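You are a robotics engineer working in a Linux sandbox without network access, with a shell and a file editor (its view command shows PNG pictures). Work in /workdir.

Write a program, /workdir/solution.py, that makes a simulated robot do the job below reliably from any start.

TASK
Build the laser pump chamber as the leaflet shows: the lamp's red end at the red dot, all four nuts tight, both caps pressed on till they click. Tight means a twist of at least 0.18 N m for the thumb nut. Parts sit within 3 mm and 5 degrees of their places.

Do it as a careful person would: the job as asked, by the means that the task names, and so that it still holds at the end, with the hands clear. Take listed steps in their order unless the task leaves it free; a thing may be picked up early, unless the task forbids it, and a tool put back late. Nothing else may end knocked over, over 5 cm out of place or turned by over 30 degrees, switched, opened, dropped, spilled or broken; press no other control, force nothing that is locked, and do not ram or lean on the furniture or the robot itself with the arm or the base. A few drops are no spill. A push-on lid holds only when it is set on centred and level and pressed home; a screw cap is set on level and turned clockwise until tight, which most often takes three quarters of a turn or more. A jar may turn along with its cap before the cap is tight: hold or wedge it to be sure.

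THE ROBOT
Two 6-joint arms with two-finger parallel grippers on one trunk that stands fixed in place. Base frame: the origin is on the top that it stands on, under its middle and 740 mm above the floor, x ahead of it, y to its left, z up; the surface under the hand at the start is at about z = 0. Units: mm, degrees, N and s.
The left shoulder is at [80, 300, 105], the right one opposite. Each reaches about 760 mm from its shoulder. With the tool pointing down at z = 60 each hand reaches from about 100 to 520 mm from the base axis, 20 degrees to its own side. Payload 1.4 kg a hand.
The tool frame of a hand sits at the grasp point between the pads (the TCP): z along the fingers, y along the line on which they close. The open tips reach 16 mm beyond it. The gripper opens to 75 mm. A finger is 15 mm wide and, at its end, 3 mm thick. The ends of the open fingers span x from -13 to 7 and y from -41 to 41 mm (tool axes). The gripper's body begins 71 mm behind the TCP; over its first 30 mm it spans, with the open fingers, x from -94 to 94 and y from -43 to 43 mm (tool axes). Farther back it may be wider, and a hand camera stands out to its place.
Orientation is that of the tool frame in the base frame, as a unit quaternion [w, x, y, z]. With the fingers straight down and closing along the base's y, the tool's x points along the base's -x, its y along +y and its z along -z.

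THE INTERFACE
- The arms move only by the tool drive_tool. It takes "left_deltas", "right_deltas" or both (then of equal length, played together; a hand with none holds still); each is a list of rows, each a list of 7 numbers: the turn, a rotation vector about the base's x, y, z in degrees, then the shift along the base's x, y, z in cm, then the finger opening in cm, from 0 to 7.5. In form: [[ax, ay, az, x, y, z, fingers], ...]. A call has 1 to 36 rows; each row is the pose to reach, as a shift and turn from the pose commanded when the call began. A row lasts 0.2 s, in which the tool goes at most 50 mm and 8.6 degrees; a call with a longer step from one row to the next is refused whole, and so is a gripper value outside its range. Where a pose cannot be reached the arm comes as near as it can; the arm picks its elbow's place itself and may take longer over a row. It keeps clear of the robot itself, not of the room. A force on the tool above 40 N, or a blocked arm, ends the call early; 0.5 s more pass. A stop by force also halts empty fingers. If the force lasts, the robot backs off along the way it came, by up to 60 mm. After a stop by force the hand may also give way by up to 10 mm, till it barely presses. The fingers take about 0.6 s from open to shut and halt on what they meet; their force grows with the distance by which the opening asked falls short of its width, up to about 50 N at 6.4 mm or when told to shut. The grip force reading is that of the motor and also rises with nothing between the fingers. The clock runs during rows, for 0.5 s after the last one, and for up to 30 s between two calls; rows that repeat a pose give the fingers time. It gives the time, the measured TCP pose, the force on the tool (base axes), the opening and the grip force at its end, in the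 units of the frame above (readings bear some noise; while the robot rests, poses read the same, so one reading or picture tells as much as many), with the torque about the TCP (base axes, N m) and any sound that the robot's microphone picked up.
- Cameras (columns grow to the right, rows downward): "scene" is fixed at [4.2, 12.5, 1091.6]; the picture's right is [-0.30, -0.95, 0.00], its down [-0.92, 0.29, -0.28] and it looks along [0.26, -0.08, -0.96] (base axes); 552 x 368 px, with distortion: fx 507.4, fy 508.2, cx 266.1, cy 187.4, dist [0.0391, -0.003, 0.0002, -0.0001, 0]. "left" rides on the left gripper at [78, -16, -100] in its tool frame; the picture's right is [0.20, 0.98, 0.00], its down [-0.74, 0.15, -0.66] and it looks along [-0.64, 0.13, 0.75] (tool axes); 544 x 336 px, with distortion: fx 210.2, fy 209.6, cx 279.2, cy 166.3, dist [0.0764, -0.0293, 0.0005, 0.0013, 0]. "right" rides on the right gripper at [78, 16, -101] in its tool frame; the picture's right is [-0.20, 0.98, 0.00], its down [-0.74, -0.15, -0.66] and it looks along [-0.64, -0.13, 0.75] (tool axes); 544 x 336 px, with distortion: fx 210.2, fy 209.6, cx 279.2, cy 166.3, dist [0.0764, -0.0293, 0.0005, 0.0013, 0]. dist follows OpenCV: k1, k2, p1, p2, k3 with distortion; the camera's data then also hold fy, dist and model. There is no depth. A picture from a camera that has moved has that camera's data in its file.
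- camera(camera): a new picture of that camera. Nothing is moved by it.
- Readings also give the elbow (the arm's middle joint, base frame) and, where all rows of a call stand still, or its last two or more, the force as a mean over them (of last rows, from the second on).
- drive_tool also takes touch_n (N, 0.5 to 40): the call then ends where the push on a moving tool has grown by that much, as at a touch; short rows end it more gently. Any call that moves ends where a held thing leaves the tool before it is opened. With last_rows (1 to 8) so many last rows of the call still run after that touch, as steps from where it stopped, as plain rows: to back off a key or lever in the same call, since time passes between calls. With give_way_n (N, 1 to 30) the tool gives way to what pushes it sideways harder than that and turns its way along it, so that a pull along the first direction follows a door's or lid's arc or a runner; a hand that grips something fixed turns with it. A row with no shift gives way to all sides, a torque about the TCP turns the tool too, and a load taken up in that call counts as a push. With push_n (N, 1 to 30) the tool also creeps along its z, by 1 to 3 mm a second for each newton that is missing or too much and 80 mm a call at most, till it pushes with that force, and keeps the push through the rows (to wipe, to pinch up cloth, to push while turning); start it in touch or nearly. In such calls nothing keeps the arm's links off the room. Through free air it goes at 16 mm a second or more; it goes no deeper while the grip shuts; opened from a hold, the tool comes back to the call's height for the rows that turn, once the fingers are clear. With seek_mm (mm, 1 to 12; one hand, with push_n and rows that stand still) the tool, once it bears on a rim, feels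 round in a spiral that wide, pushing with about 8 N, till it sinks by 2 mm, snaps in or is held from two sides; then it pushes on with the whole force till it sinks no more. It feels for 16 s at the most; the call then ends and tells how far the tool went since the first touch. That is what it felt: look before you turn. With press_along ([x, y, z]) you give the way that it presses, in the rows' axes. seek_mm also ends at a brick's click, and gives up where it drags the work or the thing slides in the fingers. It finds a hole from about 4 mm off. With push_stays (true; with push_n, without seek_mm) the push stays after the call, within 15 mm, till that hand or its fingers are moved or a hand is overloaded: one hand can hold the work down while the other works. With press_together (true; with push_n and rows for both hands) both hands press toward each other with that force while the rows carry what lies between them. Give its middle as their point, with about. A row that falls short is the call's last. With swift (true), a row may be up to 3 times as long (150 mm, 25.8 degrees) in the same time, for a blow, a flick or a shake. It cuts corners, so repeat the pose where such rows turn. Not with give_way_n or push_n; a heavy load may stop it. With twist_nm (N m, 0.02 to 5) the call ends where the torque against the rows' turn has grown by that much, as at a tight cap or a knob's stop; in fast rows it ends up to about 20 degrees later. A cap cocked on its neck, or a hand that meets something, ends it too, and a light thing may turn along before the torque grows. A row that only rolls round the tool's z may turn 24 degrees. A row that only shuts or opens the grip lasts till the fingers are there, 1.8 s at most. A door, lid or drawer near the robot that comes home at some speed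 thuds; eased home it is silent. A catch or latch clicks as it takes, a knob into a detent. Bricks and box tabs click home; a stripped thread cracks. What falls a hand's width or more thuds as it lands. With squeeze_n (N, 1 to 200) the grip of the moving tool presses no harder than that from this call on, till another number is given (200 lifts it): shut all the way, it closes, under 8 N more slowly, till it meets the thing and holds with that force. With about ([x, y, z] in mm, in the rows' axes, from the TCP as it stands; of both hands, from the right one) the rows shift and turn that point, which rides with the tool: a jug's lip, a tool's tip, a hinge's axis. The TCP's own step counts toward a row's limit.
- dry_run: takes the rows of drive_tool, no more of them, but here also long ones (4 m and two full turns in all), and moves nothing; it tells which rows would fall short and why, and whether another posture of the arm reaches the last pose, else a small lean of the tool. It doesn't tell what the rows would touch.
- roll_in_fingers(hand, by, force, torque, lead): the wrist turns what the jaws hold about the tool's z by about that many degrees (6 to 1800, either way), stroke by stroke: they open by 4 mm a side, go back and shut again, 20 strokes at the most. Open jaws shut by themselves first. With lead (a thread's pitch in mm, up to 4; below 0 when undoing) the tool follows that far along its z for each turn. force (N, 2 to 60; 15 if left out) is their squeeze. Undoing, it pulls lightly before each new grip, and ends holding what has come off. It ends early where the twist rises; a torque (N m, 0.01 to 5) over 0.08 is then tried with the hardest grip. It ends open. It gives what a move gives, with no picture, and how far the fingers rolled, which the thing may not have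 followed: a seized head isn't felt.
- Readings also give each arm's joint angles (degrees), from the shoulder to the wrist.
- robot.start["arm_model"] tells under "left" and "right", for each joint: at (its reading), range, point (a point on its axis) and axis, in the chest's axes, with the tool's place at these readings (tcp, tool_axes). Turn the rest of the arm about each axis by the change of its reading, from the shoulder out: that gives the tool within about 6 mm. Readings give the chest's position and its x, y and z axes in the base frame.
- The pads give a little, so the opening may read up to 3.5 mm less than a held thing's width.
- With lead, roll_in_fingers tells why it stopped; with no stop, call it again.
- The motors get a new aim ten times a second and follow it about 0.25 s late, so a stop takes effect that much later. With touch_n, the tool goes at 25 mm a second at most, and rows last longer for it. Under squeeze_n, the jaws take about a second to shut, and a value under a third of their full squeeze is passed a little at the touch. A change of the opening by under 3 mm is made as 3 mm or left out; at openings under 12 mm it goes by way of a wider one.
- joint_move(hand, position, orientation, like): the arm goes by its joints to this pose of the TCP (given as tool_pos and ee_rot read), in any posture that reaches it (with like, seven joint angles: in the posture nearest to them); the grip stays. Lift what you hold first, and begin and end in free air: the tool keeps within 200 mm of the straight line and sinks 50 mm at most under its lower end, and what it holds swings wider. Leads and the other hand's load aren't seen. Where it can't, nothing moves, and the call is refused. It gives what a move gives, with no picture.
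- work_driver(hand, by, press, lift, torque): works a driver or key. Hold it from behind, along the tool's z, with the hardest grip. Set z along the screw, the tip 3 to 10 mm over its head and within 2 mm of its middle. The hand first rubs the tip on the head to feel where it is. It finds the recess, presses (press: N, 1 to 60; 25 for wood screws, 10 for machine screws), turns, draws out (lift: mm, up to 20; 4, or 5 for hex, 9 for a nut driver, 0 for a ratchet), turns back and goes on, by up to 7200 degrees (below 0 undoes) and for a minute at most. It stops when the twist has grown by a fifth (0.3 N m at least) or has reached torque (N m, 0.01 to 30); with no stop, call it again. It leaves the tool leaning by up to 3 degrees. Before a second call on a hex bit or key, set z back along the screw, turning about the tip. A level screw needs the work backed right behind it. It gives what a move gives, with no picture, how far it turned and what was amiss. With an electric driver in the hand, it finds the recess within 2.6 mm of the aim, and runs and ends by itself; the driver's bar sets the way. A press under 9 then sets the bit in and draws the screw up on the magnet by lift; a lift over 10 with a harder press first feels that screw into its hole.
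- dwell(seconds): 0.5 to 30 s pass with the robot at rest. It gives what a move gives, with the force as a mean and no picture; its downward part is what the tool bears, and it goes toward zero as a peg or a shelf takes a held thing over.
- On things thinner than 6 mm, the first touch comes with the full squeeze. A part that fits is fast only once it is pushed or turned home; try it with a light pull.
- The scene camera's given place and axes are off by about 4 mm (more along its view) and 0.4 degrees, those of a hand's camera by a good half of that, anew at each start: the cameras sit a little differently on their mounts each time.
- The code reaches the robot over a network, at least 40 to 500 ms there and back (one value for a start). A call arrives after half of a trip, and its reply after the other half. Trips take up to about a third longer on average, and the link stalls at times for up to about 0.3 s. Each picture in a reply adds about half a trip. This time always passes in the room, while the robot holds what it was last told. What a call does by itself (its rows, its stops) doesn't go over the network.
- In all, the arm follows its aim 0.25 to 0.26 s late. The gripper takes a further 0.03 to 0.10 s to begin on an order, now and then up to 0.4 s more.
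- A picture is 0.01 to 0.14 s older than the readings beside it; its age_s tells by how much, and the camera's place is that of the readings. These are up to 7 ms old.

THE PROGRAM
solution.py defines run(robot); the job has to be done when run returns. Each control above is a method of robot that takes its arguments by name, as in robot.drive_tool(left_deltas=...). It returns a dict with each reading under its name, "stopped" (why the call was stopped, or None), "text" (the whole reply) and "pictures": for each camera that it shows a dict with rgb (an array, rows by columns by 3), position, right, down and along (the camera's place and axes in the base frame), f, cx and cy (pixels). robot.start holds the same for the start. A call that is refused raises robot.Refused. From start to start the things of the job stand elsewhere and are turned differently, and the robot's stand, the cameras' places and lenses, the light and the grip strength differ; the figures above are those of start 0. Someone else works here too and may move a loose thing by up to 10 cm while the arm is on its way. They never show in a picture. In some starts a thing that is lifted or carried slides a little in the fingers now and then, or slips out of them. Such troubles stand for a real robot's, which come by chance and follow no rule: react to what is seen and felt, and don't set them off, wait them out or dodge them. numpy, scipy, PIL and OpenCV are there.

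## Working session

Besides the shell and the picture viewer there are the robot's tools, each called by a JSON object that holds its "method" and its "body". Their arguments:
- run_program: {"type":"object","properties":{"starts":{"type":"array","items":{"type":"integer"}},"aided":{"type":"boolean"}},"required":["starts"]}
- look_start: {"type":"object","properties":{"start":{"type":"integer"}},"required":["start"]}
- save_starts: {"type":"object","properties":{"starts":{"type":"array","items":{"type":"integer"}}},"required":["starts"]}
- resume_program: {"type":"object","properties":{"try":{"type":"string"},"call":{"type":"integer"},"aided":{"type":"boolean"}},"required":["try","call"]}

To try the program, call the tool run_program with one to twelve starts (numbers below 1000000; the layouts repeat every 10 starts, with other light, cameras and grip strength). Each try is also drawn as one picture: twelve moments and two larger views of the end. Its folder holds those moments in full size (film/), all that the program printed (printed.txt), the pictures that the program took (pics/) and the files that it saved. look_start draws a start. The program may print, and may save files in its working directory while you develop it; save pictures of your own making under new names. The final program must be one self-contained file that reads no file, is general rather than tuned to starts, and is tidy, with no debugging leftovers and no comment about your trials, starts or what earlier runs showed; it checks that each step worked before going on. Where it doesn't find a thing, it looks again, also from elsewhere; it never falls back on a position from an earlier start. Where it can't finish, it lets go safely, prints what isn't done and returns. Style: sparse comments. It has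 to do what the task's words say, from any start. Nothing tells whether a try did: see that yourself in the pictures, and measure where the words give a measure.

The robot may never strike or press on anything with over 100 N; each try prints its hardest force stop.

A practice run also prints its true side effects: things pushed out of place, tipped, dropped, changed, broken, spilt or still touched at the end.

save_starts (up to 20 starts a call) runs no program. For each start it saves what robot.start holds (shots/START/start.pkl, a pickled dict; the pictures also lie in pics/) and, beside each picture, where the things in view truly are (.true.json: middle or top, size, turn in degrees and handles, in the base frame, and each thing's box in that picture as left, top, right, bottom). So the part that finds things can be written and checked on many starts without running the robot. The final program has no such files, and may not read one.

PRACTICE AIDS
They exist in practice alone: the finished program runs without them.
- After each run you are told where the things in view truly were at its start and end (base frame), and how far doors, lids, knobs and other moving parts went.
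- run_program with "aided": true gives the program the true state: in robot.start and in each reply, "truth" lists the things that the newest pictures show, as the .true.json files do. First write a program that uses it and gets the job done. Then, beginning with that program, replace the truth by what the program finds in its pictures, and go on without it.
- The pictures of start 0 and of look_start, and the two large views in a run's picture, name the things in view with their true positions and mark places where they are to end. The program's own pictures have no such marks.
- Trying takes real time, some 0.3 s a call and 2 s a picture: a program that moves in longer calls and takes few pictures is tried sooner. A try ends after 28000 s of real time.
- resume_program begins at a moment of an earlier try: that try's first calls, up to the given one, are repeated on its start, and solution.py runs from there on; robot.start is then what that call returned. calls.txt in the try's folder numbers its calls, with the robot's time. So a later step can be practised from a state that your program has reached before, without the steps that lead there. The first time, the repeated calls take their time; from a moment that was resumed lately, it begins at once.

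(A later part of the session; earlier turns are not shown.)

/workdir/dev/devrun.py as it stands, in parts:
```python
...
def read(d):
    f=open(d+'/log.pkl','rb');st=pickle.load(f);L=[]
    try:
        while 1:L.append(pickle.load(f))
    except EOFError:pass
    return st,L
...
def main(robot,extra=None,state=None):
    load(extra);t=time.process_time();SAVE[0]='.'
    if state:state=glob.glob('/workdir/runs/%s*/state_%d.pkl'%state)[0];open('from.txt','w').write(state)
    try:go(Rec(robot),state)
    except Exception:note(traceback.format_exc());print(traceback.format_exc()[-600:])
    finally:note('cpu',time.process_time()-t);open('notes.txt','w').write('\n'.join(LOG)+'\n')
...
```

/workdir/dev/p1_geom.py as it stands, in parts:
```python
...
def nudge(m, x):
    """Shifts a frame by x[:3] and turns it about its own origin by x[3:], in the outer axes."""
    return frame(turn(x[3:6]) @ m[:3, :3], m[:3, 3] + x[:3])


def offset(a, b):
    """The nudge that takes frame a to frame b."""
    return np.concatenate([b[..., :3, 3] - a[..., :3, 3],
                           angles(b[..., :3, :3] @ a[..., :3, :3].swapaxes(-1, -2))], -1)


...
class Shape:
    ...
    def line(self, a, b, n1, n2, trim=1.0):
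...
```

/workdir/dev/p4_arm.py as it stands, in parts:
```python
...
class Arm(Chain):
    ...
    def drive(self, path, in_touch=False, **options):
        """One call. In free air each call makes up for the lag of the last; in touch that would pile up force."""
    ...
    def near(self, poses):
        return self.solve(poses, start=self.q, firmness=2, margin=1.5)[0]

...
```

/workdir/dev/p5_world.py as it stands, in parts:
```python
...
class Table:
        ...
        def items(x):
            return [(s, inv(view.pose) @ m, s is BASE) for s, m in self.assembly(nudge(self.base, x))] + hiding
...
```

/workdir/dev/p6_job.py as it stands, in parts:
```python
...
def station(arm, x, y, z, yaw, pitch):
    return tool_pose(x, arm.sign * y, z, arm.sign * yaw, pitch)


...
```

{"method": "run_program", "body": {"starts": [18,0], "aided": true}}

```text
start 18: the program ran to its end; ended at 192 s after 90 calls; force stops 0; side effects: none; picture: runs/014_start18/film.png
truly, at the start (base frame, mm): tube saddle middle [206.0, -105.0, 12.0], turned -109.0 degrees; tube clamp middle [349.0, -267.0, 9.0], turned -113.0 degrees; tube saddle middle [235.0, -182.0, 12.0], turned -101.0 degrees; tube clamp middle [335.0, -345.0, 9.0], turned -122.0 degrees; flat reflector middle [449.0, 198.0, 7.0], turned 28.0 degrees; arched reflector middle [461.0, 327.0, 15.0], turned 5.0 degrees; laser rod middle [339.0, 270.0, 20.0], turned -104.0 degrees; arc lamp middle [292.0, 281.0, 20.0], turned -104.0 degrees; chamber cover middle [471.0, -267.0, 13.0], turned -90.0 degrees; thumb nut middle [496.0, 6.0, 8.0], turned -105.0 degrees; thumb nut middle [437.0, -11.0, 8.0], turned -92.0 degrees; thumb nut middle [468.0, -58.0, 8.0], turned -82.0 degrees; thumb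 nut middle [353.0, -170.0, 8.0], turned -58.0 degrees; blue port cap middle [434.0, 41.0, 11.0], turned -105.0 degrees; orange port cap middle [442.0, 112.0, 11.0], turned -99.0 degrees; tube rest middle [316.0, 275.0, 10.0], turned -104.0 degrees
truly, at the end (base frame, mm): tube saddle middle [332.0, 54.0, 32.0], turned -90.0 degrees; tube clamp middle [349.0, -267.0, 9.0], turned -113.0 degrees; tube saddle middle [333.0, -54.0, 32.0], turned -90.0 degrees; tube clamp middle [335.0, -345.0, 9.0], turned -122.0 degrees; flat reflector middle [449.0, 198.0, 7.0], turned 28.0 degrees; arched reflector middle [461.0, 327.0, 15.0], turned 5.0 degrees; laser rod middle [339.0, 270.0, 20.0], turned -104.0 degrees; arc lamp middle [292.0, 281.0, 20.0], turned -104.0 degrees; chamber cover middle [471.0, -267.0, 13.0], turned -90.0 degrees; thumb nut middle [496.0, 6.0, 8.0], turned -105.0 degrees; thumb nut middle [437.0, -11.0, 8.0], turned -92.0 degrees; thumb nut middle [468.0, -58.0, 8.0], turned -82.0 degrees; thumb nut middle [353.0, -170.0, 8.0], turned -58.0 degrees; blue port cap middle [434.0, 41.0, 11.0], turned -105.0 degrees; orange port cap middle [442.0, 112.0, 11.0], turned -99.0 degrees; tube rest middle [316.0, 275.0, 10.0], turned -104.0 degrees
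  File "/workdir/dev/devrun.py", line 78, in main
    try:go(Rec(robot),state)
        ~~^^^^^^^^^^^^^^^^^^
  File "/workdir/dev/devrun.py", line 43, in go
    else:G['run'](robot)
         ~~~~~~~~^^^^^^^
  File "/workdir/dev/p6_job.py", line 298, in run
    Job(robot).work()
    ~~~~~~~~~~~~~~~^^
  File "/workdir/dev/p6_job.py", line 292, in work
    self.install(seat)
    ~~~~~~~~~~~~^^^^^^
  File "/workdir/dev/p6_job.py", line 280, in install
    self.pick(plan.arm, seat.kind, plan.pose, plan.width, plan.take)
              ^^^^^^^^
AttributeError: 'NoneType' object has no attribute 'arm'

start 0: the program ran to its end; ended at 475 s after 238 calls; force stops 0; side effects: none; picture: runs/014_start0/film.png
truly, at the start (base frame, mm): tube saddle middle [202.0, -166.0, 12.0], turned -84.0 degrees; tube clamp middle [298.0, -282.0, 9.0], turned -78.0 degrees; tube saddle middle [279.0, -215.0, 12.0], turned -84.0 degrees; tube clamp middle [265.0, -351.0, 9.0], turned -87.0 degrees; flat reflector middle [442.0, 209.0, 7.0], turned -14.0 degrees; arched reflector middle [441.0, 345.0, 15.0], turned -6.0 degrees; laser rod middle [331.0, 272.0, 20.0], turned -111.0 degrees; arc lamp middle [286.0, 289.0, 20.0], turned -111.0 degrees; chamber cover middle [449.0, -284.0, 13.0], turned -91.0 degrees; thumb nut middle [451.0, 44.0, 8.0], turned -65.0 degrees; thumb nut middle [485.0, -23.0, 8.0], turned -90.0 degrees; thumb nut middle [365.0, -160.0, 8.0], turned -78.0 degrees; thumb nut middle [422.0, -155.0, 8.0], turned -119.0 degrees; blue port cap middle [448.0, 90.0, 11.0], turned -98.0 degrees; orange port cap middle [443.0, 134.0, 11.0], turned -112.0 degrees; tube rest middle [309.0, 281.0, 10.0], turned -111.0 degrees
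truly, at the end (base frame, mm): tube saddle middle [334.0, 55.0, 32.0], turned -90.0 degrees; tube clamp middle [333.0, -54.0, 53.0], turned -90.0 degrees; tube saddle middle [334.0, -55.0, 32.0], turned -90.0 degrees; tube clamp middle [333.0, 54.0, 53.0], turned 90.0 degrees; flat reflector middle [330.0, 1.0, 29.0], turned -88.0 degrees; arched reflector middle [336.0, 0.0, 49.0], turned -90.0 degrees; laser rod middle [346.0, 1.0, 44.0], turned 90.0 degrees; arc lamp middle [321.0, 1.0, 44.0], turned -90.0 degrees; chamber cover middle [449.0, -284.0, 13.0], turned -91.0 degrees; thumb nut middle [451.0, 44.0, 8.0], turned -65.0 degrees; thumb nut middle [485.0, -23.0, 8.0], turned -90.0 degrees; thumb nut middle [365.0, -160.0, 8.0], turned -78.0 degrees; thumb nut middle [422.0, -155.0, 8.0], turned -119.0 degrees; blue port cap middle [448.0, 90.0, 11.0], turned -98.0 degrees; orange port cap middle [443.0, 134.0, 11.0], turned -112.0 degrees; tube rest middle [308.0, 281.0, 10.0], turned -111.0 degrees
~~~~~~^^^^^^^^^^^^^^^^^^^^^^^^^^^^^^^^^
  File "/workdir/dev/p4_arm.py", line 71, in send
    self.reply = self.robot.drive_tool(**self.rows(deltas), **options)
                 ~~~~~~~~~~~~~~~~~~~~~^^^^^^^^^^^^^^^^^^^^^^^^^^^^^^^^
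  File "/workdir/dev/devrun.py", line 53, in call
    try:o=getattr(s.r,name)(**k)
          ~~~~~~~~~~~~~~~~~^^^^^
           ~~~~~~~~~~~~^^
Refused: row 4 steps farther than a row can; nothing moved
```

```bash
cd /workdir; grep -e world runs/014_start18/notes.txt; grep -v -e '^  ' runs/014_start18/notes.txt | tail -5 | cut -c1-130;  awk '/plan flat/,/REFUS/' runs/014_start0/notes.txt | grep -e plan -e ' down [0-9]' -e rub -e home -e placed -e hover | cut -c1-110; tail -32 runs/014_start0/notes.txt | head -18 | cut -c1-130;  python3 - <<'E'
import sys;sys.path.insert(0,'dev');import devrun,numpy as np
np.set_printoptions(suppress=True,precision=1,linewidth=200)
st,L=devrun.read('runs/014_start0');print(np.array(L[-1][1]['right_deltas'])[:8])
E
```

```text
#38 world [337.9 1.3 20.2] 542.00 [('arched reflector', [473.0, 324.0, -1.0], 94), ('saddle', [211.0, -102.0, -1.0], 160), ('orange cap', [451.0, 110.0, -1.0], 0), ('saddle', [236.0, -180.0, -2.0], 168), ('thumb nut', [442.0, -12.0, -1.0], 0), ('thumb nut', [473.0, -60.0, -1.0], 0), ('blue cap', [441.0, 41.0, -2.0], 0), ('thumb nut', [501.0, 5.0, -0.0], 0), ('thumb nut', [355.0, -170.0, -1.0], 0), ('flat reflector', [460.0, 195.0, -3.0], 116), ('clamp', [351.0, -269.0, -1.0], 157), ('cover', [472.0, -269.0, -0.0], -1), ('clamp', [336.0, -346.0, -1.0], 148), ('laser rod', [351.0, 273.0, 19.0], 165)]
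#90 CHECKPOINT
#90 Traceback (most recent call last):
AttributeError: 'NoneType' object has no attribute 'arm'

#90 cpu 12.33
#86 plan flat reflector 3.67 left 0.26 [0.0 16.0 19.5] -15.39 -91.31
#101 hover [1.1 0.4 -26.8 0.1 0.3 0.1]
#102 down 24 [1.8 -0.3 -17.3 0.1 0.3 0.1] [0.5 -1.6 -0.5] False
#103 down 0.00 [1.4 0.2 -1.1 0.6 0.6 0.0] [1.5 -0.9 3.4] False
#104 home [1.5 0.6 -1.5 0.5 0.7 -0.1] [2.1 -2.6 0.7]
#109 placed flat reflector 0.58 [-1.1 -0.8 -0.1 0.1 0.0 1.8]
#110 plan laser rod 2.93 left 0.06 [0.0 0.0 11.0] 67.46 -91.31
#125 hover [0.0 0.4 -11.2 -0.2 0.0 0.4]
#126 down 8 [1.0 -0.1 -2.4 -0.2 0.1 0.4] [0.2 -0.6 -0.9] False
#127 down 0.00 [-0.1 1.6 2.6 0.4 0.5 0.5] [3.1 -4.5 3.3] False
#128 home [-0.1 0.6 2.2 0.5 0.4 0.5] [-2.9 2.5 -1.8]
#133 placed laser rod 0.57 [0.1 2.0 -0.1 0.5 0.0 -0.6]
#134 plan lamp 3.24 left 0.07 [-0.0 0.0 11.0] -112.69 -91.31
#148 hover [0.8 0.3 -11.5 0.3 -0.3 0.3]
#149 down 8 [0.7 -0.7 -3.1 0.3 -0.1 0.3] [0.0 -0.2 0.4] False
#150 down 0.00 [0.6 -0.4 1.1 0.5 0.1 0.1] [1.9 -2.0 2.1] False
#151 home [0.2 -0.6 1.1 0.6 0.2 0.0] [-0.7 1.1 -0.8]
#156 placed lamp 0.42 [-0.6 0.2 -1.4 0.2 -0.0 0.0]
#157 plan arched reflector 2.33 left 0.43 [0.0 0.0 30.0] -8.55 -91.31
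#170 hover [0.4 0.5 -25.0 0.1 0.0 0.2]
#171 down 21 [-0.2 1.1 -17.5 0.2 0.1 0.1] [1.3 -1.0 -0.9] False
#172 down 14 [0.1 1.4 -12.0 0.5 0.3 0.2] [-0.8 1.5 0.5] False
#173 rub 14 [-1.3 1.9 -11.6 0.9 0.5 0.2] [0.1 -0.7 -0.7] False
#174 rub 14 [-1.5 2.3 -11.4 0.9 0.4 0.2] [1.0 -1.5 1.4] False
#175 rub 14 [-1.7 -0.1 -6.2 0.0 0.0 0.1] [1.2 -1.6 -0.4] False
#176 down 0.00 [-1.2 -0.1 -5.5 0.6 0.6 0.2] [1.7 -2.5 4.2] False
#177 rub 0.00 [-2.0 -0.2 -5.7 0.4 0.3 0.2] [3.4 -4.3 1.9] False
#178 rub 0.00 [-1.7 -1.1 -5.6 0.6 0.4 0.2] [-0.7 1.8 0.4] False
#179 rub 0.00 [1.4 -1.0 -5.5 0.4 0.3 0.2] [-1.9 1.6 0.0] False
#184 placed arched reflector 0.47 [1.9 2.3 4.3 0.7 -0.1 0.2]
#186 plan clamp 7.07 right 0.10 [39.0 0.0 20.0] 10.47 -1.31
#199 hover [0.0 0.1 -37.8 0.2 -0.2 -0.0]
#200 down 35.20 [0.6 -0.4 -28.7 0.3 -0.3 0.2] [2.3 1.1 -0.4] False
#201 down 22.60 [0.8 -0.7 -22.7 -0.0 0.2 0.1] [2.6 0.7 3.3] False
#202 rub 22.60 [1.1 -0.9 -22.9 -0.5 0.5 -0.0] [-0.9 -1.4 2.1] False
#203 rub 22.60 [0.2 -0.1 -16.7 0.1 -0.0 0.3] [-2.1 -1.6 -1.2] False
#204 down 0.00 [-0.4 -0.9 -0.1 -0.1 0.2 0.3] [2.3 0.6 3.0] False
#205 home [-0.1 -1.2 0.0 0.0 -0.0 0.2] [2.0 0.6 1.5]
#210 placed right clamp 0.77 [0.1 -0.2 -1.4 0.2 -0.3 -0.3]
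#211 plan clamp 8.11 right 15.97 [43.4 0.0 20.9] 1.82 178.69
#225 hover [0.2 0.3 -39.7 0.1 0.1 -0.2]
#226 down 35.20 [0.5 0.0 -31.9 -0.0 0.2 -0.2] [-1.1 -3.2 -0.6] False
#227 rub 35.20 [1.6 0.7 -25.4 0.2 0.2 -0.3] [-0.3 -0.7 -2.0] False
#228 down 22.60 [1.1 0.3 -19.8 -0.0 0.3 -0.4] [-1.7 -2.0 1.1] False
#229 rub 22.60 [0.4 0.7 -15.1 -0.1 0.5 -0.3] [-1.2 -1.7 -1.4] False
#230 down 0.00 [0.3 0.1 0.6 -0.1 0.5 -0.4] [-0.7 -0.1 1.8] False
#231 home [0.3 0.0 0.5 -0.0 0.4 -0.3] [0.4 -0.1 1.2]
#236 placed left clamp 0.69 [-0.6 -0.3 2.9 0.1 -0.1 0.3]
#237 plan cover 3.06 right 5.08 [1.4 0.0 27.4] -2.49 -1.31
  File "/workdir/dev/p6_job.py", line 280, in install
    self.pick(plan.arm, seat.kind, plan.pose, plan.width, plan.take)
    ~~~~~~~~~^^^^^^^^^^^^^^^^^^^^^^^^^^^^^^^^^^^^^^^^^^^^^^^^^^^^^^^
  File "/workdir/dev/p6_job.py", line 160, in pick
    self.travel(arm, raised(tool, 38), min(75, width + 30))
    ~~~~~~~~~~~^^^^^^^^^^^^^^^^^^^^^^^^^^^^^^^^^^^^^^^^^^^^
  File "/workdir/dev/p6_job.py", line 62, in travel
    self.go(arm, goal, opening)
    ~~~~~~~^^^^^^^^^^^^^^^^^^^^
  File "/workdir/dev/p6_job.py", line 92, in go
    arm.play(np.vstack([rise, path, fall]), 32)
    ~~~~~~~~^^^^^^^^^^^^^^^^^^^^^^^^^^^^^^^^^^^
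  File "/workdir/dev/p4_arm.py", line 54, in play
    self.drive(rows[i:i + 30], **options)
    ~~~~~~~~~~^^^^^^^^^^^^^^^^^^^^^^^^^^^
  File "/workdir/dev/p4_arm.py", line 63, in drive
    self.send(deltas + deltas[-1:], **options)
    ~~~~~~~~~^^^^^^^^^^^^^^^^^^^^^^^^^^^^^^^^^
[[  0.    0.   -0.1   0.   -0.    1.9   7.4]
 [ -0.1   0.1  -0.1   0.   -0.    3.8   7.4]
 [  1.6   2.9  -7.4   0.   -0.9   3.3   7.4]
 [  3.3   6.2 -16.2  -0.2  -1.9   2.4   7.4]
 [  4.7   9.4 -25.2  -0.5  -2.8   1.6   7.4]
 [  5.8  12.6 -34.5  -1.   -3.7   0.8   7.4]
 [  6.5  15.7 -43.9  -1.6  -4.5   0.1   7.4]
 [  6.8  18.8 -53.6  -2.3  -5.2  -0.5   7.4]]
```

```bash
cd /workdir; cat > dev/x1.py <<'E'
def run(robot):
    rng=np.random.default_rng(1)
    arm=Arm(robot,'right')
    arm.line(station(arm,332,54,105,0,3),35)
    c=arm.pose
    A=np.array([.55,1.2,1.2,.9,.7,.6])
    pats={'none':[0],'one':[1,-.75,.55,-.4,.25,-.1,0],'two':np.repeat([1,-.75,.55,-.4,.25,-.1,0],2),'short':[1,1,-.6,-.6,.3,.3,0],'big':1.6*np.array([1,-.8,.65,-.52,.4,-.3,.2,-.1,0]),'side':[1.3,1.3,.6,0]}
    for name,p in pats.items():
        E=[]
        for i in range(22):
            s=rng.choice([0.7,1.5,3,6])
            d=np.r_[rng.normal(size=3)*s,rng.normal(size=3)*s*0.3]+0.3*offset(arm.pose,c)
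            g=nudge(arm.pose,d);q=arm.near([g])[0]
            arm.drive(q+np.outer(p,A));E.append(offset(arm.pose,g))
        print(name,np.sqrt(np.mean(np.square(E[1:]),0)))
E
cat > solution.py <<'E'
import sys;sys.path.insert(0,'/workdir/dev')
import devrun
def run(robot):devrun.main(robot,'/workdir/dev/x1.py')
E
```

```text
(no output)
```

{"method": "run_program", "body": {"starts": [0], "aided": true}}

```text
start 0: the program ran to its end; ended at 221 s after 90 calls; force stops 0; side effects: none; picture: runs/015_start0/film.png
truly, at the start (base frame, mm): tube saddle middle [202.0, -166.0, 12.0], turned -84.0 degrees; tube clamp middle [298.0, -282.0, 9.0], turned -78.0 degrees; tube saddle middle [279.0, -215.0, 12.0], turned -84.0 degrees; tube clamp middle [265.0, -351.0, 9.0], turned -87.0 degrees; flat reflector middle [442.0, 209.0, 7.0], turned -14.0 degrees; arched reflector middle [441.0, 345.0, 15.0], turned -6.0 degrees; laser rod middle [331.0, 272.0, 20.0], turned -111.0 degrees; arc lamp middle [286.0, 289.0, 20.0], turned -111.0 degrees; chamber cover middle [449.0, -284.0, 13.0], turned -91.0 degrees; thumb nut middle [451.0, 44.0, 8.0], turned -65.0 degrees; thumb nut middle [485.0, -23.0, 8.0], turned -90.0 degrees; thumb nut middle [365.0, -160.0, 8.0], turned -78.0 degrees; thumb nut middle [422.0, -155.0, 8.0], turned -119.0 degrees; blue port cap middle [448.0, 90.0, 11.0], turned -98.0 degrees; orange port cap middle [443.0, 134.0, 11.0], turned -112.0 degrees; tube rest middle [309.0, 281.0, 10.0], turned -111.0 degrees
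truly, at the end (base frame, mm): tube saddle middle [202.0, -166.0, 12.0], turned -84.0 degrees; tube clamp middle [298.0, -282.0, 9.0], turned -78.0 degrees; tube saddle middle [279.0, -215.0, 12.0], turned -84.0 degrees; flat reflector middle [442.0, 209.0, 7.0], turned -14.0 degrees; arched reflector middle [441.0, 345.0, 15.0], turned -6.0 degrees; laser rod middle [331.0, 272.0, 20.0], turned -111.0 degrees; arc lamp middle [286.0, 289.0, 20.0], turned -111.0 degrees; chamber cover middle [449.0, -284.0, 13.0], turned -91.0 degrees; thumb nut middle [451.0, 44.0, 8.0], turned -65.0 degrees; thumb nut middle [485.0, -23.0, 8.0], turned -90.0 degrees; thumb nut middle [365.0, -160.0, 8.0], turned -78.0 degrees; thumb nut middle [422.0, -155.0, 8.0], turned -119.0 degrees; blue port cap middle [448.0, 90.0, 11.0], turned -98.0 degrees; orange port cap middle [443.0, 134.0, 11.0], turned -112.0 degrees; tube rest middle [309.0, 281.0, 10.0], turned -111.0 degrees; push knob middle [383.0, 550.0, 9.0], turned -90.0 degrees
none [0.86 0.61 1.2  0.25 0.32 0.16]
one [0.75 0.88 1.06 0.12 0.14 0.12]
two [0.46 0.32 0.75 0.11 0.13 0.12]
short [0.77 0.89 0.8  0.16 0.16 0.12]
~~~~~~^^^^^^^^^^^^^^^^^^^^^^^^^^^^^^^^^
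  File "/workdir/dev/p4_arm.py", line 71, in send
    self.reply = self.robot.drive_tool(**self.rows(deltas), **options)
                 ~~~~~~~~~~~~~~~~~~~~~^^^^^^^^^^^^^^^^^^^^^^^^^^^^^^^^
  File "/workdir/dev/devrun.py", line 53, in call
    try:o=getattr(s.r,name)(**k)
          ~~~~~~~~~~~~~~~~~^^^^^
           ~~~~~~~~~~~~^^
Refused: row 2 steps farther than a row can; nothing moved
```

```bash
cd /workdir && ls && wc -l dev/*.py
```

```text
dev
geo.py
mont.py
pics
rp.sh
runs
shots
sol.sh
solution.py
start0
v
   26 dev/bundle.py
   16 dev/d1.py
   91 dev/devrun.py
   59 dev/kin.py
   19 dev/lab.py
   27 dev/models0.py
   49 dev/models1.py
  358 dev/p1_geom.py
  178 dev/p2_vis.py
   89 dev/p3_kin.py
  135 dev/p4_arm.py
  163 dev/p5_world.py
  298 dev/p6_job.py
  168 dev/vis.py
   15 dev/x1.py
   21 dev/x2.py
   15 dev/x3.py
   12 dev/z.py
 1739 total
```

```bash
cd /workdir && cat dev/p1_geom.py
```

```text
"""Assembles the laser pump chamber with two arms, guided by their hand cameras.

Every part has an edge model that is fitted to the pictures. The base plate serves as the
reference from which the errors of the arms' own pose readings are learnt.
"""
import collections
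import copy
import functools
import itertools
import math

import cv2
import numpy as np
from scipy.optimize import least_squares
from scipy.spatial import ConvexHull
from scipy.spatial.transform import Rotation

UP = np.array([0.0, 0.0, 1.0])
DOWN = np.diag([-1.0, 1.0, -1.0, 1.0])


# ---------------------------------------------------------------- frames

def frame(rot=np.eye(3), pos=(0, 0, 0)):
    m = np.eye(4)
    m[:3, :3], m[:3, 3] = rot, pos
    return m


def turn(degrees):
    return cv2.Rodrigues(np.radians(np.asarray(degrees, float)))[0]


def angles(rot):
    return Rotation.from_matrix(rot).as_rotvec(degrees=True)


def twist(x):
    return frame(turn(x[3:6]), x[:3])


def at(x, y, z=0.0, yaw=0.0):
    return twist([x, y, z, 0, 0, yaw])


def nudge(m, x):
    """Shifts a frame by x[:3] and turns it about its own origin by x[3:], in the outer axes."""
    return frame(turn(x[3:6]) @ m[:3, :3], m[:3, 3] + x[:3])


def offset(a, b):
    """The nudge that takes frame a to frame b."""
    return np.concatenate([b[..., :3, 3] - a[..., :3, 3],
                           angles(b[..., :3, :3] @ a[..., :3, :3].swapaxes(-1, -2))], -1)


def raised(m, dz):
    return at(0, 0, dz) @ m


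def tilt(m):
    return math.degrees(math.acos(np.clip(m[2, 2], -1, 1)))


def inv(m):
    return frame(m[:3, :3].T, -m[:3, :3].T @ m[:3, 3])


def apply(m, points):
    return np.asarray(points, float) @ m[:3, :3].T + m[:3, 3]


def unit(v):
    v = np.asarray(v, float)
    return v / np.maximum(np.linalg.norm(v, axis=-1, keepdims=True), 1e-9)


def norm(v):
    return float(np.linalg.norm(v))


def yaw_of(m):
    return math.degrees(math.atan2(-m[0, 1], m[1, 1]))


def corners(lo, hi):
    return np.array(list(itertools.product(*zip(lo, hi))), float)


def tool_pose(x, y, z, yaw=0.0, pitch=0.0):
    """Fingers down; yaw 0 closes along y, and pitch swings the tips away from the camera."""
    return at(x, y, z, yaw) @ twist([0, 0, 0, 0, -pitch, 0]) @ DOWN


# ---------------------------------------------------------------- shapes

class Shape:
    """Sampled edges for fitting, and convex solids for occlusion and clearance."""

    def __init__(self, step=3.0):
        self.step = step
        self.samples = np.zeros((0, 12))  # point, tangent, normals of the two faces
        self.tubes, self.solids = [], []
        self.corners = np.zeros((0, 3))

    def line(self, a, b, n1, n2, trim=1.0):
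        a, b = np.array(a, float), np.array(b, float)
        length = norm(b - a)
        if length > 2 * trim + 0.2:
            n = max(1, round(length / self.step))
            ts = (trim + (length - 2 * trim) * (np.arange(n) + 0.5) / n) / length
            self.samples = np.vstack([self.samples] + [np.r_[a + (b - a) * t, unit(b - a), n1, n2] for t in ts])
        return self

    def ring(self, centre, radius, n, axis=UP, rim=False):
        spokes = self.spokes(axis, n)
        rows = [np.r_[centre + radius * e, np.cross(axis, e), axis, e if rim else axis] for e in spokes]
        self.samples = np.vstack([self.samples] + rows)
        return self

    @staticmethod
    def spokes(axis, n):
        u = unit(np.cross(axis, [0.3, 0.5, 0.81]))
        t = np.arange(n) * 2 * math.pi / n
        return np.outer(np.cos(t), u) + np.outer(np.sin(t), np.cross(axis, u))

    def solid(self, points):
        points = np.array(points, float)
        self.solids.append((np.unique(ConvexHull(points).equations.round(4), axis=0), points))
        self.corners = np.vstack([self.corners, points])
        return self

    def block(self, lo, hi):
        return self.solid(corners(lo, hi))

    def cylinder(self, a, b, radius, ends=(True, True), n=20, opaque=True):
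        a, b = np.array(a, float), np.array(b, float)
        axis = unit(b - a)
        for end, sign, shown in zip((a, b), (-1, 1), ends):
            if shown:
                self.ring(end, radius, n, sign * axis, rim=True)
        self.tubes.append((a + axis, b - axis, radius, max(2, round(norm(b - a) / self.step))))
        if opaque:
            self.solid([end + radius * e for end in (a, b) for e in self.spokes(axis, 12)])
        return self

    def prism(self, profile, half, smooth=()):
        """Edges of an (x, z) profile, given anticlockwise, drawn out along y."""
        points = np.array([(x, 0, z) for x, z in profile], float)
        along = unit(np.roll(points, -1, 0) - points)
        normals = np.c_[along[:, 2], np.zeros(len(points)), -along[:, 0]]
        y = np.array([0, 1.0, 0])
        for i, p in enumerate(points):
            j = (i + 1) % len(points)
            if i not in smooth:
                self.line(p - half * y, p + half * y, normals[i - 1], normals[i])
            for s in (-1, 1):
                self.line(p + s * half * y, points[j] + s * half * y, normals[i], s * y,
                          0 if i in smooth or j in smooth else 1)
        return self

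    def box(self, x, y, z0, z1):
        return self.prism([(-x, z0), (x, z0), (x, z1), (-x, z1)], y).block((-x, -y, z0), (x, y, z1))

    def edges(self, eye):
        """Points and tangents of the edges that can be seen from eye."""
        s = self.samples
        to_eye = unit(eye - s[:, :3])
        s = s[np.maximum((to_eye * s[:, 6:9]).sum(1), (to_eye * s[:, 9:]).sum(1)) > 0.08]
        points, tangents = [s[:, :3]], [s[:, 3:6]]
        for a, b, radius, n in self.tubes:
            axis = unit(b - a)
            out = eye - a - axis * ((eye - a) @ axis)
            k = radius / max(norm(out), 1e-6)
            for side in (-1, 1) if k < 0.9 else ():
                rim = radius * (unit(out) * k + side * np.cross(axis, unit(out)) * math.sqrt(1 - k * k))
                points.append(a + rim + np.outer((np.arange(n) + 0.5) / n, b - a))
                tangents.append(np.tile(axis, (n, 1)))
        points, tangents = np.vstack(points), np.vstack(tangents)
        seen = ~self.hides(eye, points, -0.35)
        return points[seen], tangents[seen]

    def hides(self, eye, points, grow):
        hidden = np.zeros(len(points), bool)
        for planes, _ in self.solids:
            rate = (points - eye) @ planes[:, :3].T
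            t = (grow - planes[:, :3] @ eye - planes[:, 3]) / np.where(np.abs(rate) < 1e-9, 1e-9, rate)
            enter, leave = np.where(rate < 0, t, 0).max(1), np.where(rate >= 0, t, 1).min(1)
            hidden |= np.maximum(enter, 0) < np.minimum(leave, 1)
        return hidden


# Base frame: the middle of the plate's top. Parts stand on their origin; tubes lie through theirs.
PLATE, STUD_TOP, THREAD_FOOT, PORT_TOP = 20.2, 59.2, 46.6, 14.0
STUDS = [(36, -54), (-36, 54), (36, 54), (-36, -54)]
SPOTS = {'blue': (30, 107, 0), 'orange': (30, -107, 0), 'red': (-13, -107, 0)}


def base_shape():
    s = Shape(4).block((-54.5, -124.5, -PLATE), (54.5, 124.5, -1.25))
    for e in (-1, 1):
        s.line((54.5 * e, -124.5, -1.25), (54.5 * e, 124.5, -1.25), (e, 0, 0), UP)
        s.line((-54.5, 124.5 * e, -1.25), (54.5, 124.5 * e, -1.25), (0, e, 0), UP)
        s.ring((30, 107 * e, 0), 13.85, 28).ring((44, 85 * e, 0), 1.65, 8)
        s.cylinder((30, 107 * e, 0), (30, 107 * e, 13.8), 3.9, (False, True), 12)
    for x, y in STUDS:
        s.cylinder((x, y, 0), (x, y, STUD_TOP - 1), 2.95, (False, False))
        s.ring((x, y, STUD_TOP), 1.9, 10, rim=True)
    return s.ring(SPOTS['red'], 7.87, 24)


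def bar_shape(height, notched_top):
    level, sign = (height, -1) if notched_top else (0, 1)
    notches = [(c - 6.5 * math.cos(t), level + sign * 6.5 * math.sin(t))
               for c in (-13, 13) for t in np.linspace(0, math.pi, 7)]
    if notched_top:
        profile, first = [(-46, 0), (46, 0), (46, height)] + notches[::-1] + [(-46, height)], 4
    else:
        profile, first = [(-46, 0)] + notches + [(46, 0), (46, height), (-46, height)], 2
    s = Shape(2.5).prism(profile, 9, [first + i + j for i in (0, 7) for j in range(5)])
    s.block((-46, -9, 0 if notched_top else 6.5), (46, 9, height - 6.5 if notched_top else height))
    for a, b in ((-46, -19.5), (-6.5, 6.5), (19.5, 46)):
        s.block((a, -9, 0), (b, 9, height))
    return s.ring((-36, 0, height), 3.5, 14).ring((36, 0, height), 3.5, 14)


def cover_shape():
    s = Shape(3).box(48, 66, 0, 7.8).box(6.6, 21.6, 7.8, 25.3)
    for x, y in STUDS:
        s.ring((x, y, 7.8), 3.7, 14)
    for e in (-1, 1):
        label = [(22 * e, -30.1, 7.8), (34.1 * e, -30.1, 7.8), (34.1 * e, 30.1, 7.8), (22 * e, 30.1, 7.8)]
        for i in range(4):
            s.line(label[i - 1], label[i], UP, UP)
    return s


def flat_shape():
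    trough = [(20.7 * t, 8.7 + 5.4 * t * t) for t in np.linspace(1, -1, 7)]
    s = Shape(3).prism([(-27, 0), (27, 0), (27, 10), (20.7, 10)] + trough + [(-20.7, 10), (-27, 10)], 44, range(5, 10))
    for e in (-1, 1):
        s.block((20.7 * e, -44, 0), (27 * e, 44, 10))
        s.solid([(x * e, y, z) for x, z in ((0, 0), (0, 8.2), (20.7, 13), (20.7, 0)) for y in (-44, 44)])
    return s


def arch_shape():
    inner = [(-21.4, 0), (-21.4, 14), (-18.4, 21.2), (-11.3, 24.2)]
    outer = [(27, 0), (27, 26.7), (23.6, 30.4)]
    profile = inner + [(-x, z) for x, z in inner[::-1]] + outer + [(-x, z) for x, z in outer[::-1]]
    s = Shape(3).prism(profile, 44, range(1, 7))
    s.solid([(x * e, y, z) for e in (-1, 1) for x, z in [(27, 24.2)] + outer[1:] for y in (-44, 44)])
    return s.block((21.4, -44, 0), (27, 44, 24.2)).block((-21.4, -44, 0), (-27, 44, 24.2))


def tube_shape(half, core):
    s = Shape(2.5)
    for e in (-1, 1):
        s.cylinder((0, 64.7 * e, 0), (0, half * e, 0), 8.45)
        s.cylinder((0, 42.6 * e, 0), (0, 64.7 * e, 0), 5.95, (True, False))
    return s.cylinder((0, -42.6, 0), (0, 42.6, 0), core, (False, False))


def nut_shape():
    s = Shape(2).cylinder((0, 0, 4), (0, 0, 14.6), 12.8, n=28).ring((0, 0, 15), 3.2, 12)
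    return s.cylinder((0, 0, 0), (0, 0, 4), 6.5, (False, False))


def cap_shape():
    return Shape(2).cylinder((0, 0, 0), (0, 0, 22), 8.9, n=24)


def finger_edges(gap):
    """The outline of both fingers as a hand camera sees it while they are wide open."""
    s = Shape(2.5)
    outline = [(6.27, 23.26, -48.98), (6.45, 7.49, -11.45), (6.13, 2.88, 15.8), (6.38, 0.1, 15.78), None,
               (1.72, 0.26, 16.42), (-4.62, 0.1, 15.94), (-17.46, 0.14, 1.88), (-47.9, 2.2, -31.5)]
    for e in (-1, 1):
        for a, b in zip(outline, outline[1:]):
            if a and b:
                s.line(*((np.array([a, b]) + [0, gap / 2, 0]) * [1, e, 1]), (1, 0, 0), (1, 0, 0), 0.8)
    return s


def hand_solids(gap):
    """Convex pieces of the gripper, in the tool frame."""
    levels = [(16.2, -4.8, 3), (-10, -28.5, 7.5), (-52, -66, 25.5), (-71, -66, 25.5)]
    pieces = [[(x, e * (gap / 2 + y), z) for z, back, thick in pair for x in (back, 6.8) for y in (0, thick)]
              for e in (-1, 1) for pair in zip(levels, levels[1:])]
    pieces.append(corners((-80, -56, -68), (14, 56, -130)))
    return np.array(pieces, float)


def cloud(pieces, spacing):
    """Points all over the faces of six-sided pieces, each given by its corners."""
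    points = []
    for piece in np.reshape(pieces, (-1, 2, 2, 2, 3)):
        counts = [2 + int(np.linalg.norm(np.diff(piece, axis=i), axis=-1).max() / spacing) for i in range(3)]
        u, v, w = (g.reshape(-1, 1) for g in np.meshgrid(*(np.linspace(0, 1, n) for n in counts)))
        weights = np.hstack([a * b * c for a in (1 - u, u) for b in (1 - v, v) for c in (1 - w, w)])
        points.append(weights[(weights == 0).any(1)] @ piece.reshape(8, 3))
    return np.vstack(points)


@functools.lru_cache(None)
def hand_points(gap):
    body = [corners((-94, -56, -67), (14, 56, -70)), corners((14, -42, -72), (104, 42, -75))]
    return np.vstack([cloud(hand_solids(gap)[:-1], 6), cloud(body, 7)])


# ---------------------------------------------------------------- parts

class Kind:
    """What is known of a sort of part.

    patches: boxes inside it, each of one colour. grips: where the fingertips go, the hand's yaw
    and the width. catches: heights over its seat at which it may catch. axis: the one that it is round about.
    """

    def __init__(self, name, shape, patches, grips, catches, axis=None, two_way=True, squeeze=45):
        self.name, self.shape, self.grips, self.catches = name, shape, grips, catches
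        self.axis, self.squeeze, self.entry = axis, squeeze, catches[0]
        self.patches = [(colour, corners(lo, hi)) for colour, lo, hi in patches]
        self.spins = [at(0, 0, 0, a) for a in range(0, 360, 15 if axis == 2 else 180 if two_way else 360)]
        self.points = cloud([corners(shape.corners.min(0), shape.corners.max(0))], 8)

    def align(self, pose, like):
        """Of all the frames that describe this pose, the one nearest to another."""
        poses = [pose @ spin for spin in self.spins]
        if self.axis is not None:
            i, j = (self.axis + 1) % 3, (self.axis + 2) % 3
            for k, m in enumerate(poses):
                r = m[:3, :3].T @ like[:3, :3]
                spin = math.degrees(math.atan2(r[j, i] - r[i, j], r[i, i] + r[j, j]))
                poses[k] = m @ frame(turn(spin * np.eye(3)[self.axis]))
        return min(poses, key=lambda m: norm(offset(m, like)[3:]))


SADDLE = Kind('saddle', bar_shape(24, True), [('white', (-45, -8, 20), (45, 8, 24))],
              [((x, 0, 7), 0, 18) for x in (0, -20, 20)], (STUD_TOP, THREAD_FOOT))
CLAMP = Kind('clamp', bar_shape(18, False), [('black', (-45, -8, 3), (45, 8, 17))],
             [((39, 0, 4), 0, 18), ((37, 0, 4), 0, 18)], (STUD_TOP - 24, THREAD_FOOT - 24))
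FLAT = Kind('flat reflector', flat_shape(), [('gold', (-26, -43, 2), (26, 43, 10))],
            [((0, y, 3.5), 90, 54) for y in (0, 8, 16, -8, -16)], (24,))
ARCH = Kind('arched reflector', arch_shape(), [('gold', (-26, -43, 20), (26, 43, 28))],
            [((0, y, 14), 90, 54) for y in (0, 8, -8)], (21, 14))
ROD = Kind('laser rod', tube_shape(76, 3.3),
           [('pink', (-3, -41, 0), (3, 41, 0))] + [('gold', (-7, 66 * e, -2), (7, 75 * e, 2)) for e in (-1, 1)],
           [((0, y, -5), 90, 10) for y in (0, 10, -10)], (8,), axis=1, squeeze=20)
LAMP = Kind('lamp', tube_shape(86, 5),
            [('red', (-7, -85, -2), (7, -66, 2)), ('grey', (-5, -64, -1), (5, -44, 1)), ('grey', (-5, 44, -1), (5, 64, 1))],
            [((0, y, -5), 90, 10) for y in (0, 10, -10)], (8,), axis=1, two_way=False, squeeze=20)
COVER = Kind('cover', cover_shape(), [('green', (-47, -65, 2), (47, 65, 8))],
             [((0, 0, 11), 0, 44), ((0, 0, 11), 90, 14)], (STUD_TOP - 42, THREAD_FOOT - 42))
NUT = Kind('thumb nut', nut_shape(), [('gold', (-10, -10, 6), (10, 10, 14))], [((0, 0, 3), 0, 26)], (STUD_TOP - 50,), axis=2)
CAPS = {colour: Kind(colour + ' cap', cap_shape(), [(colour, (-7, -7, 2), (7, 7, 21))], [((0, 0, 6), 0, 18)],
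                     (PORT_TOP,), axis=2) for colour in ('blue', 'orange')}
BASE = base_shape()
```

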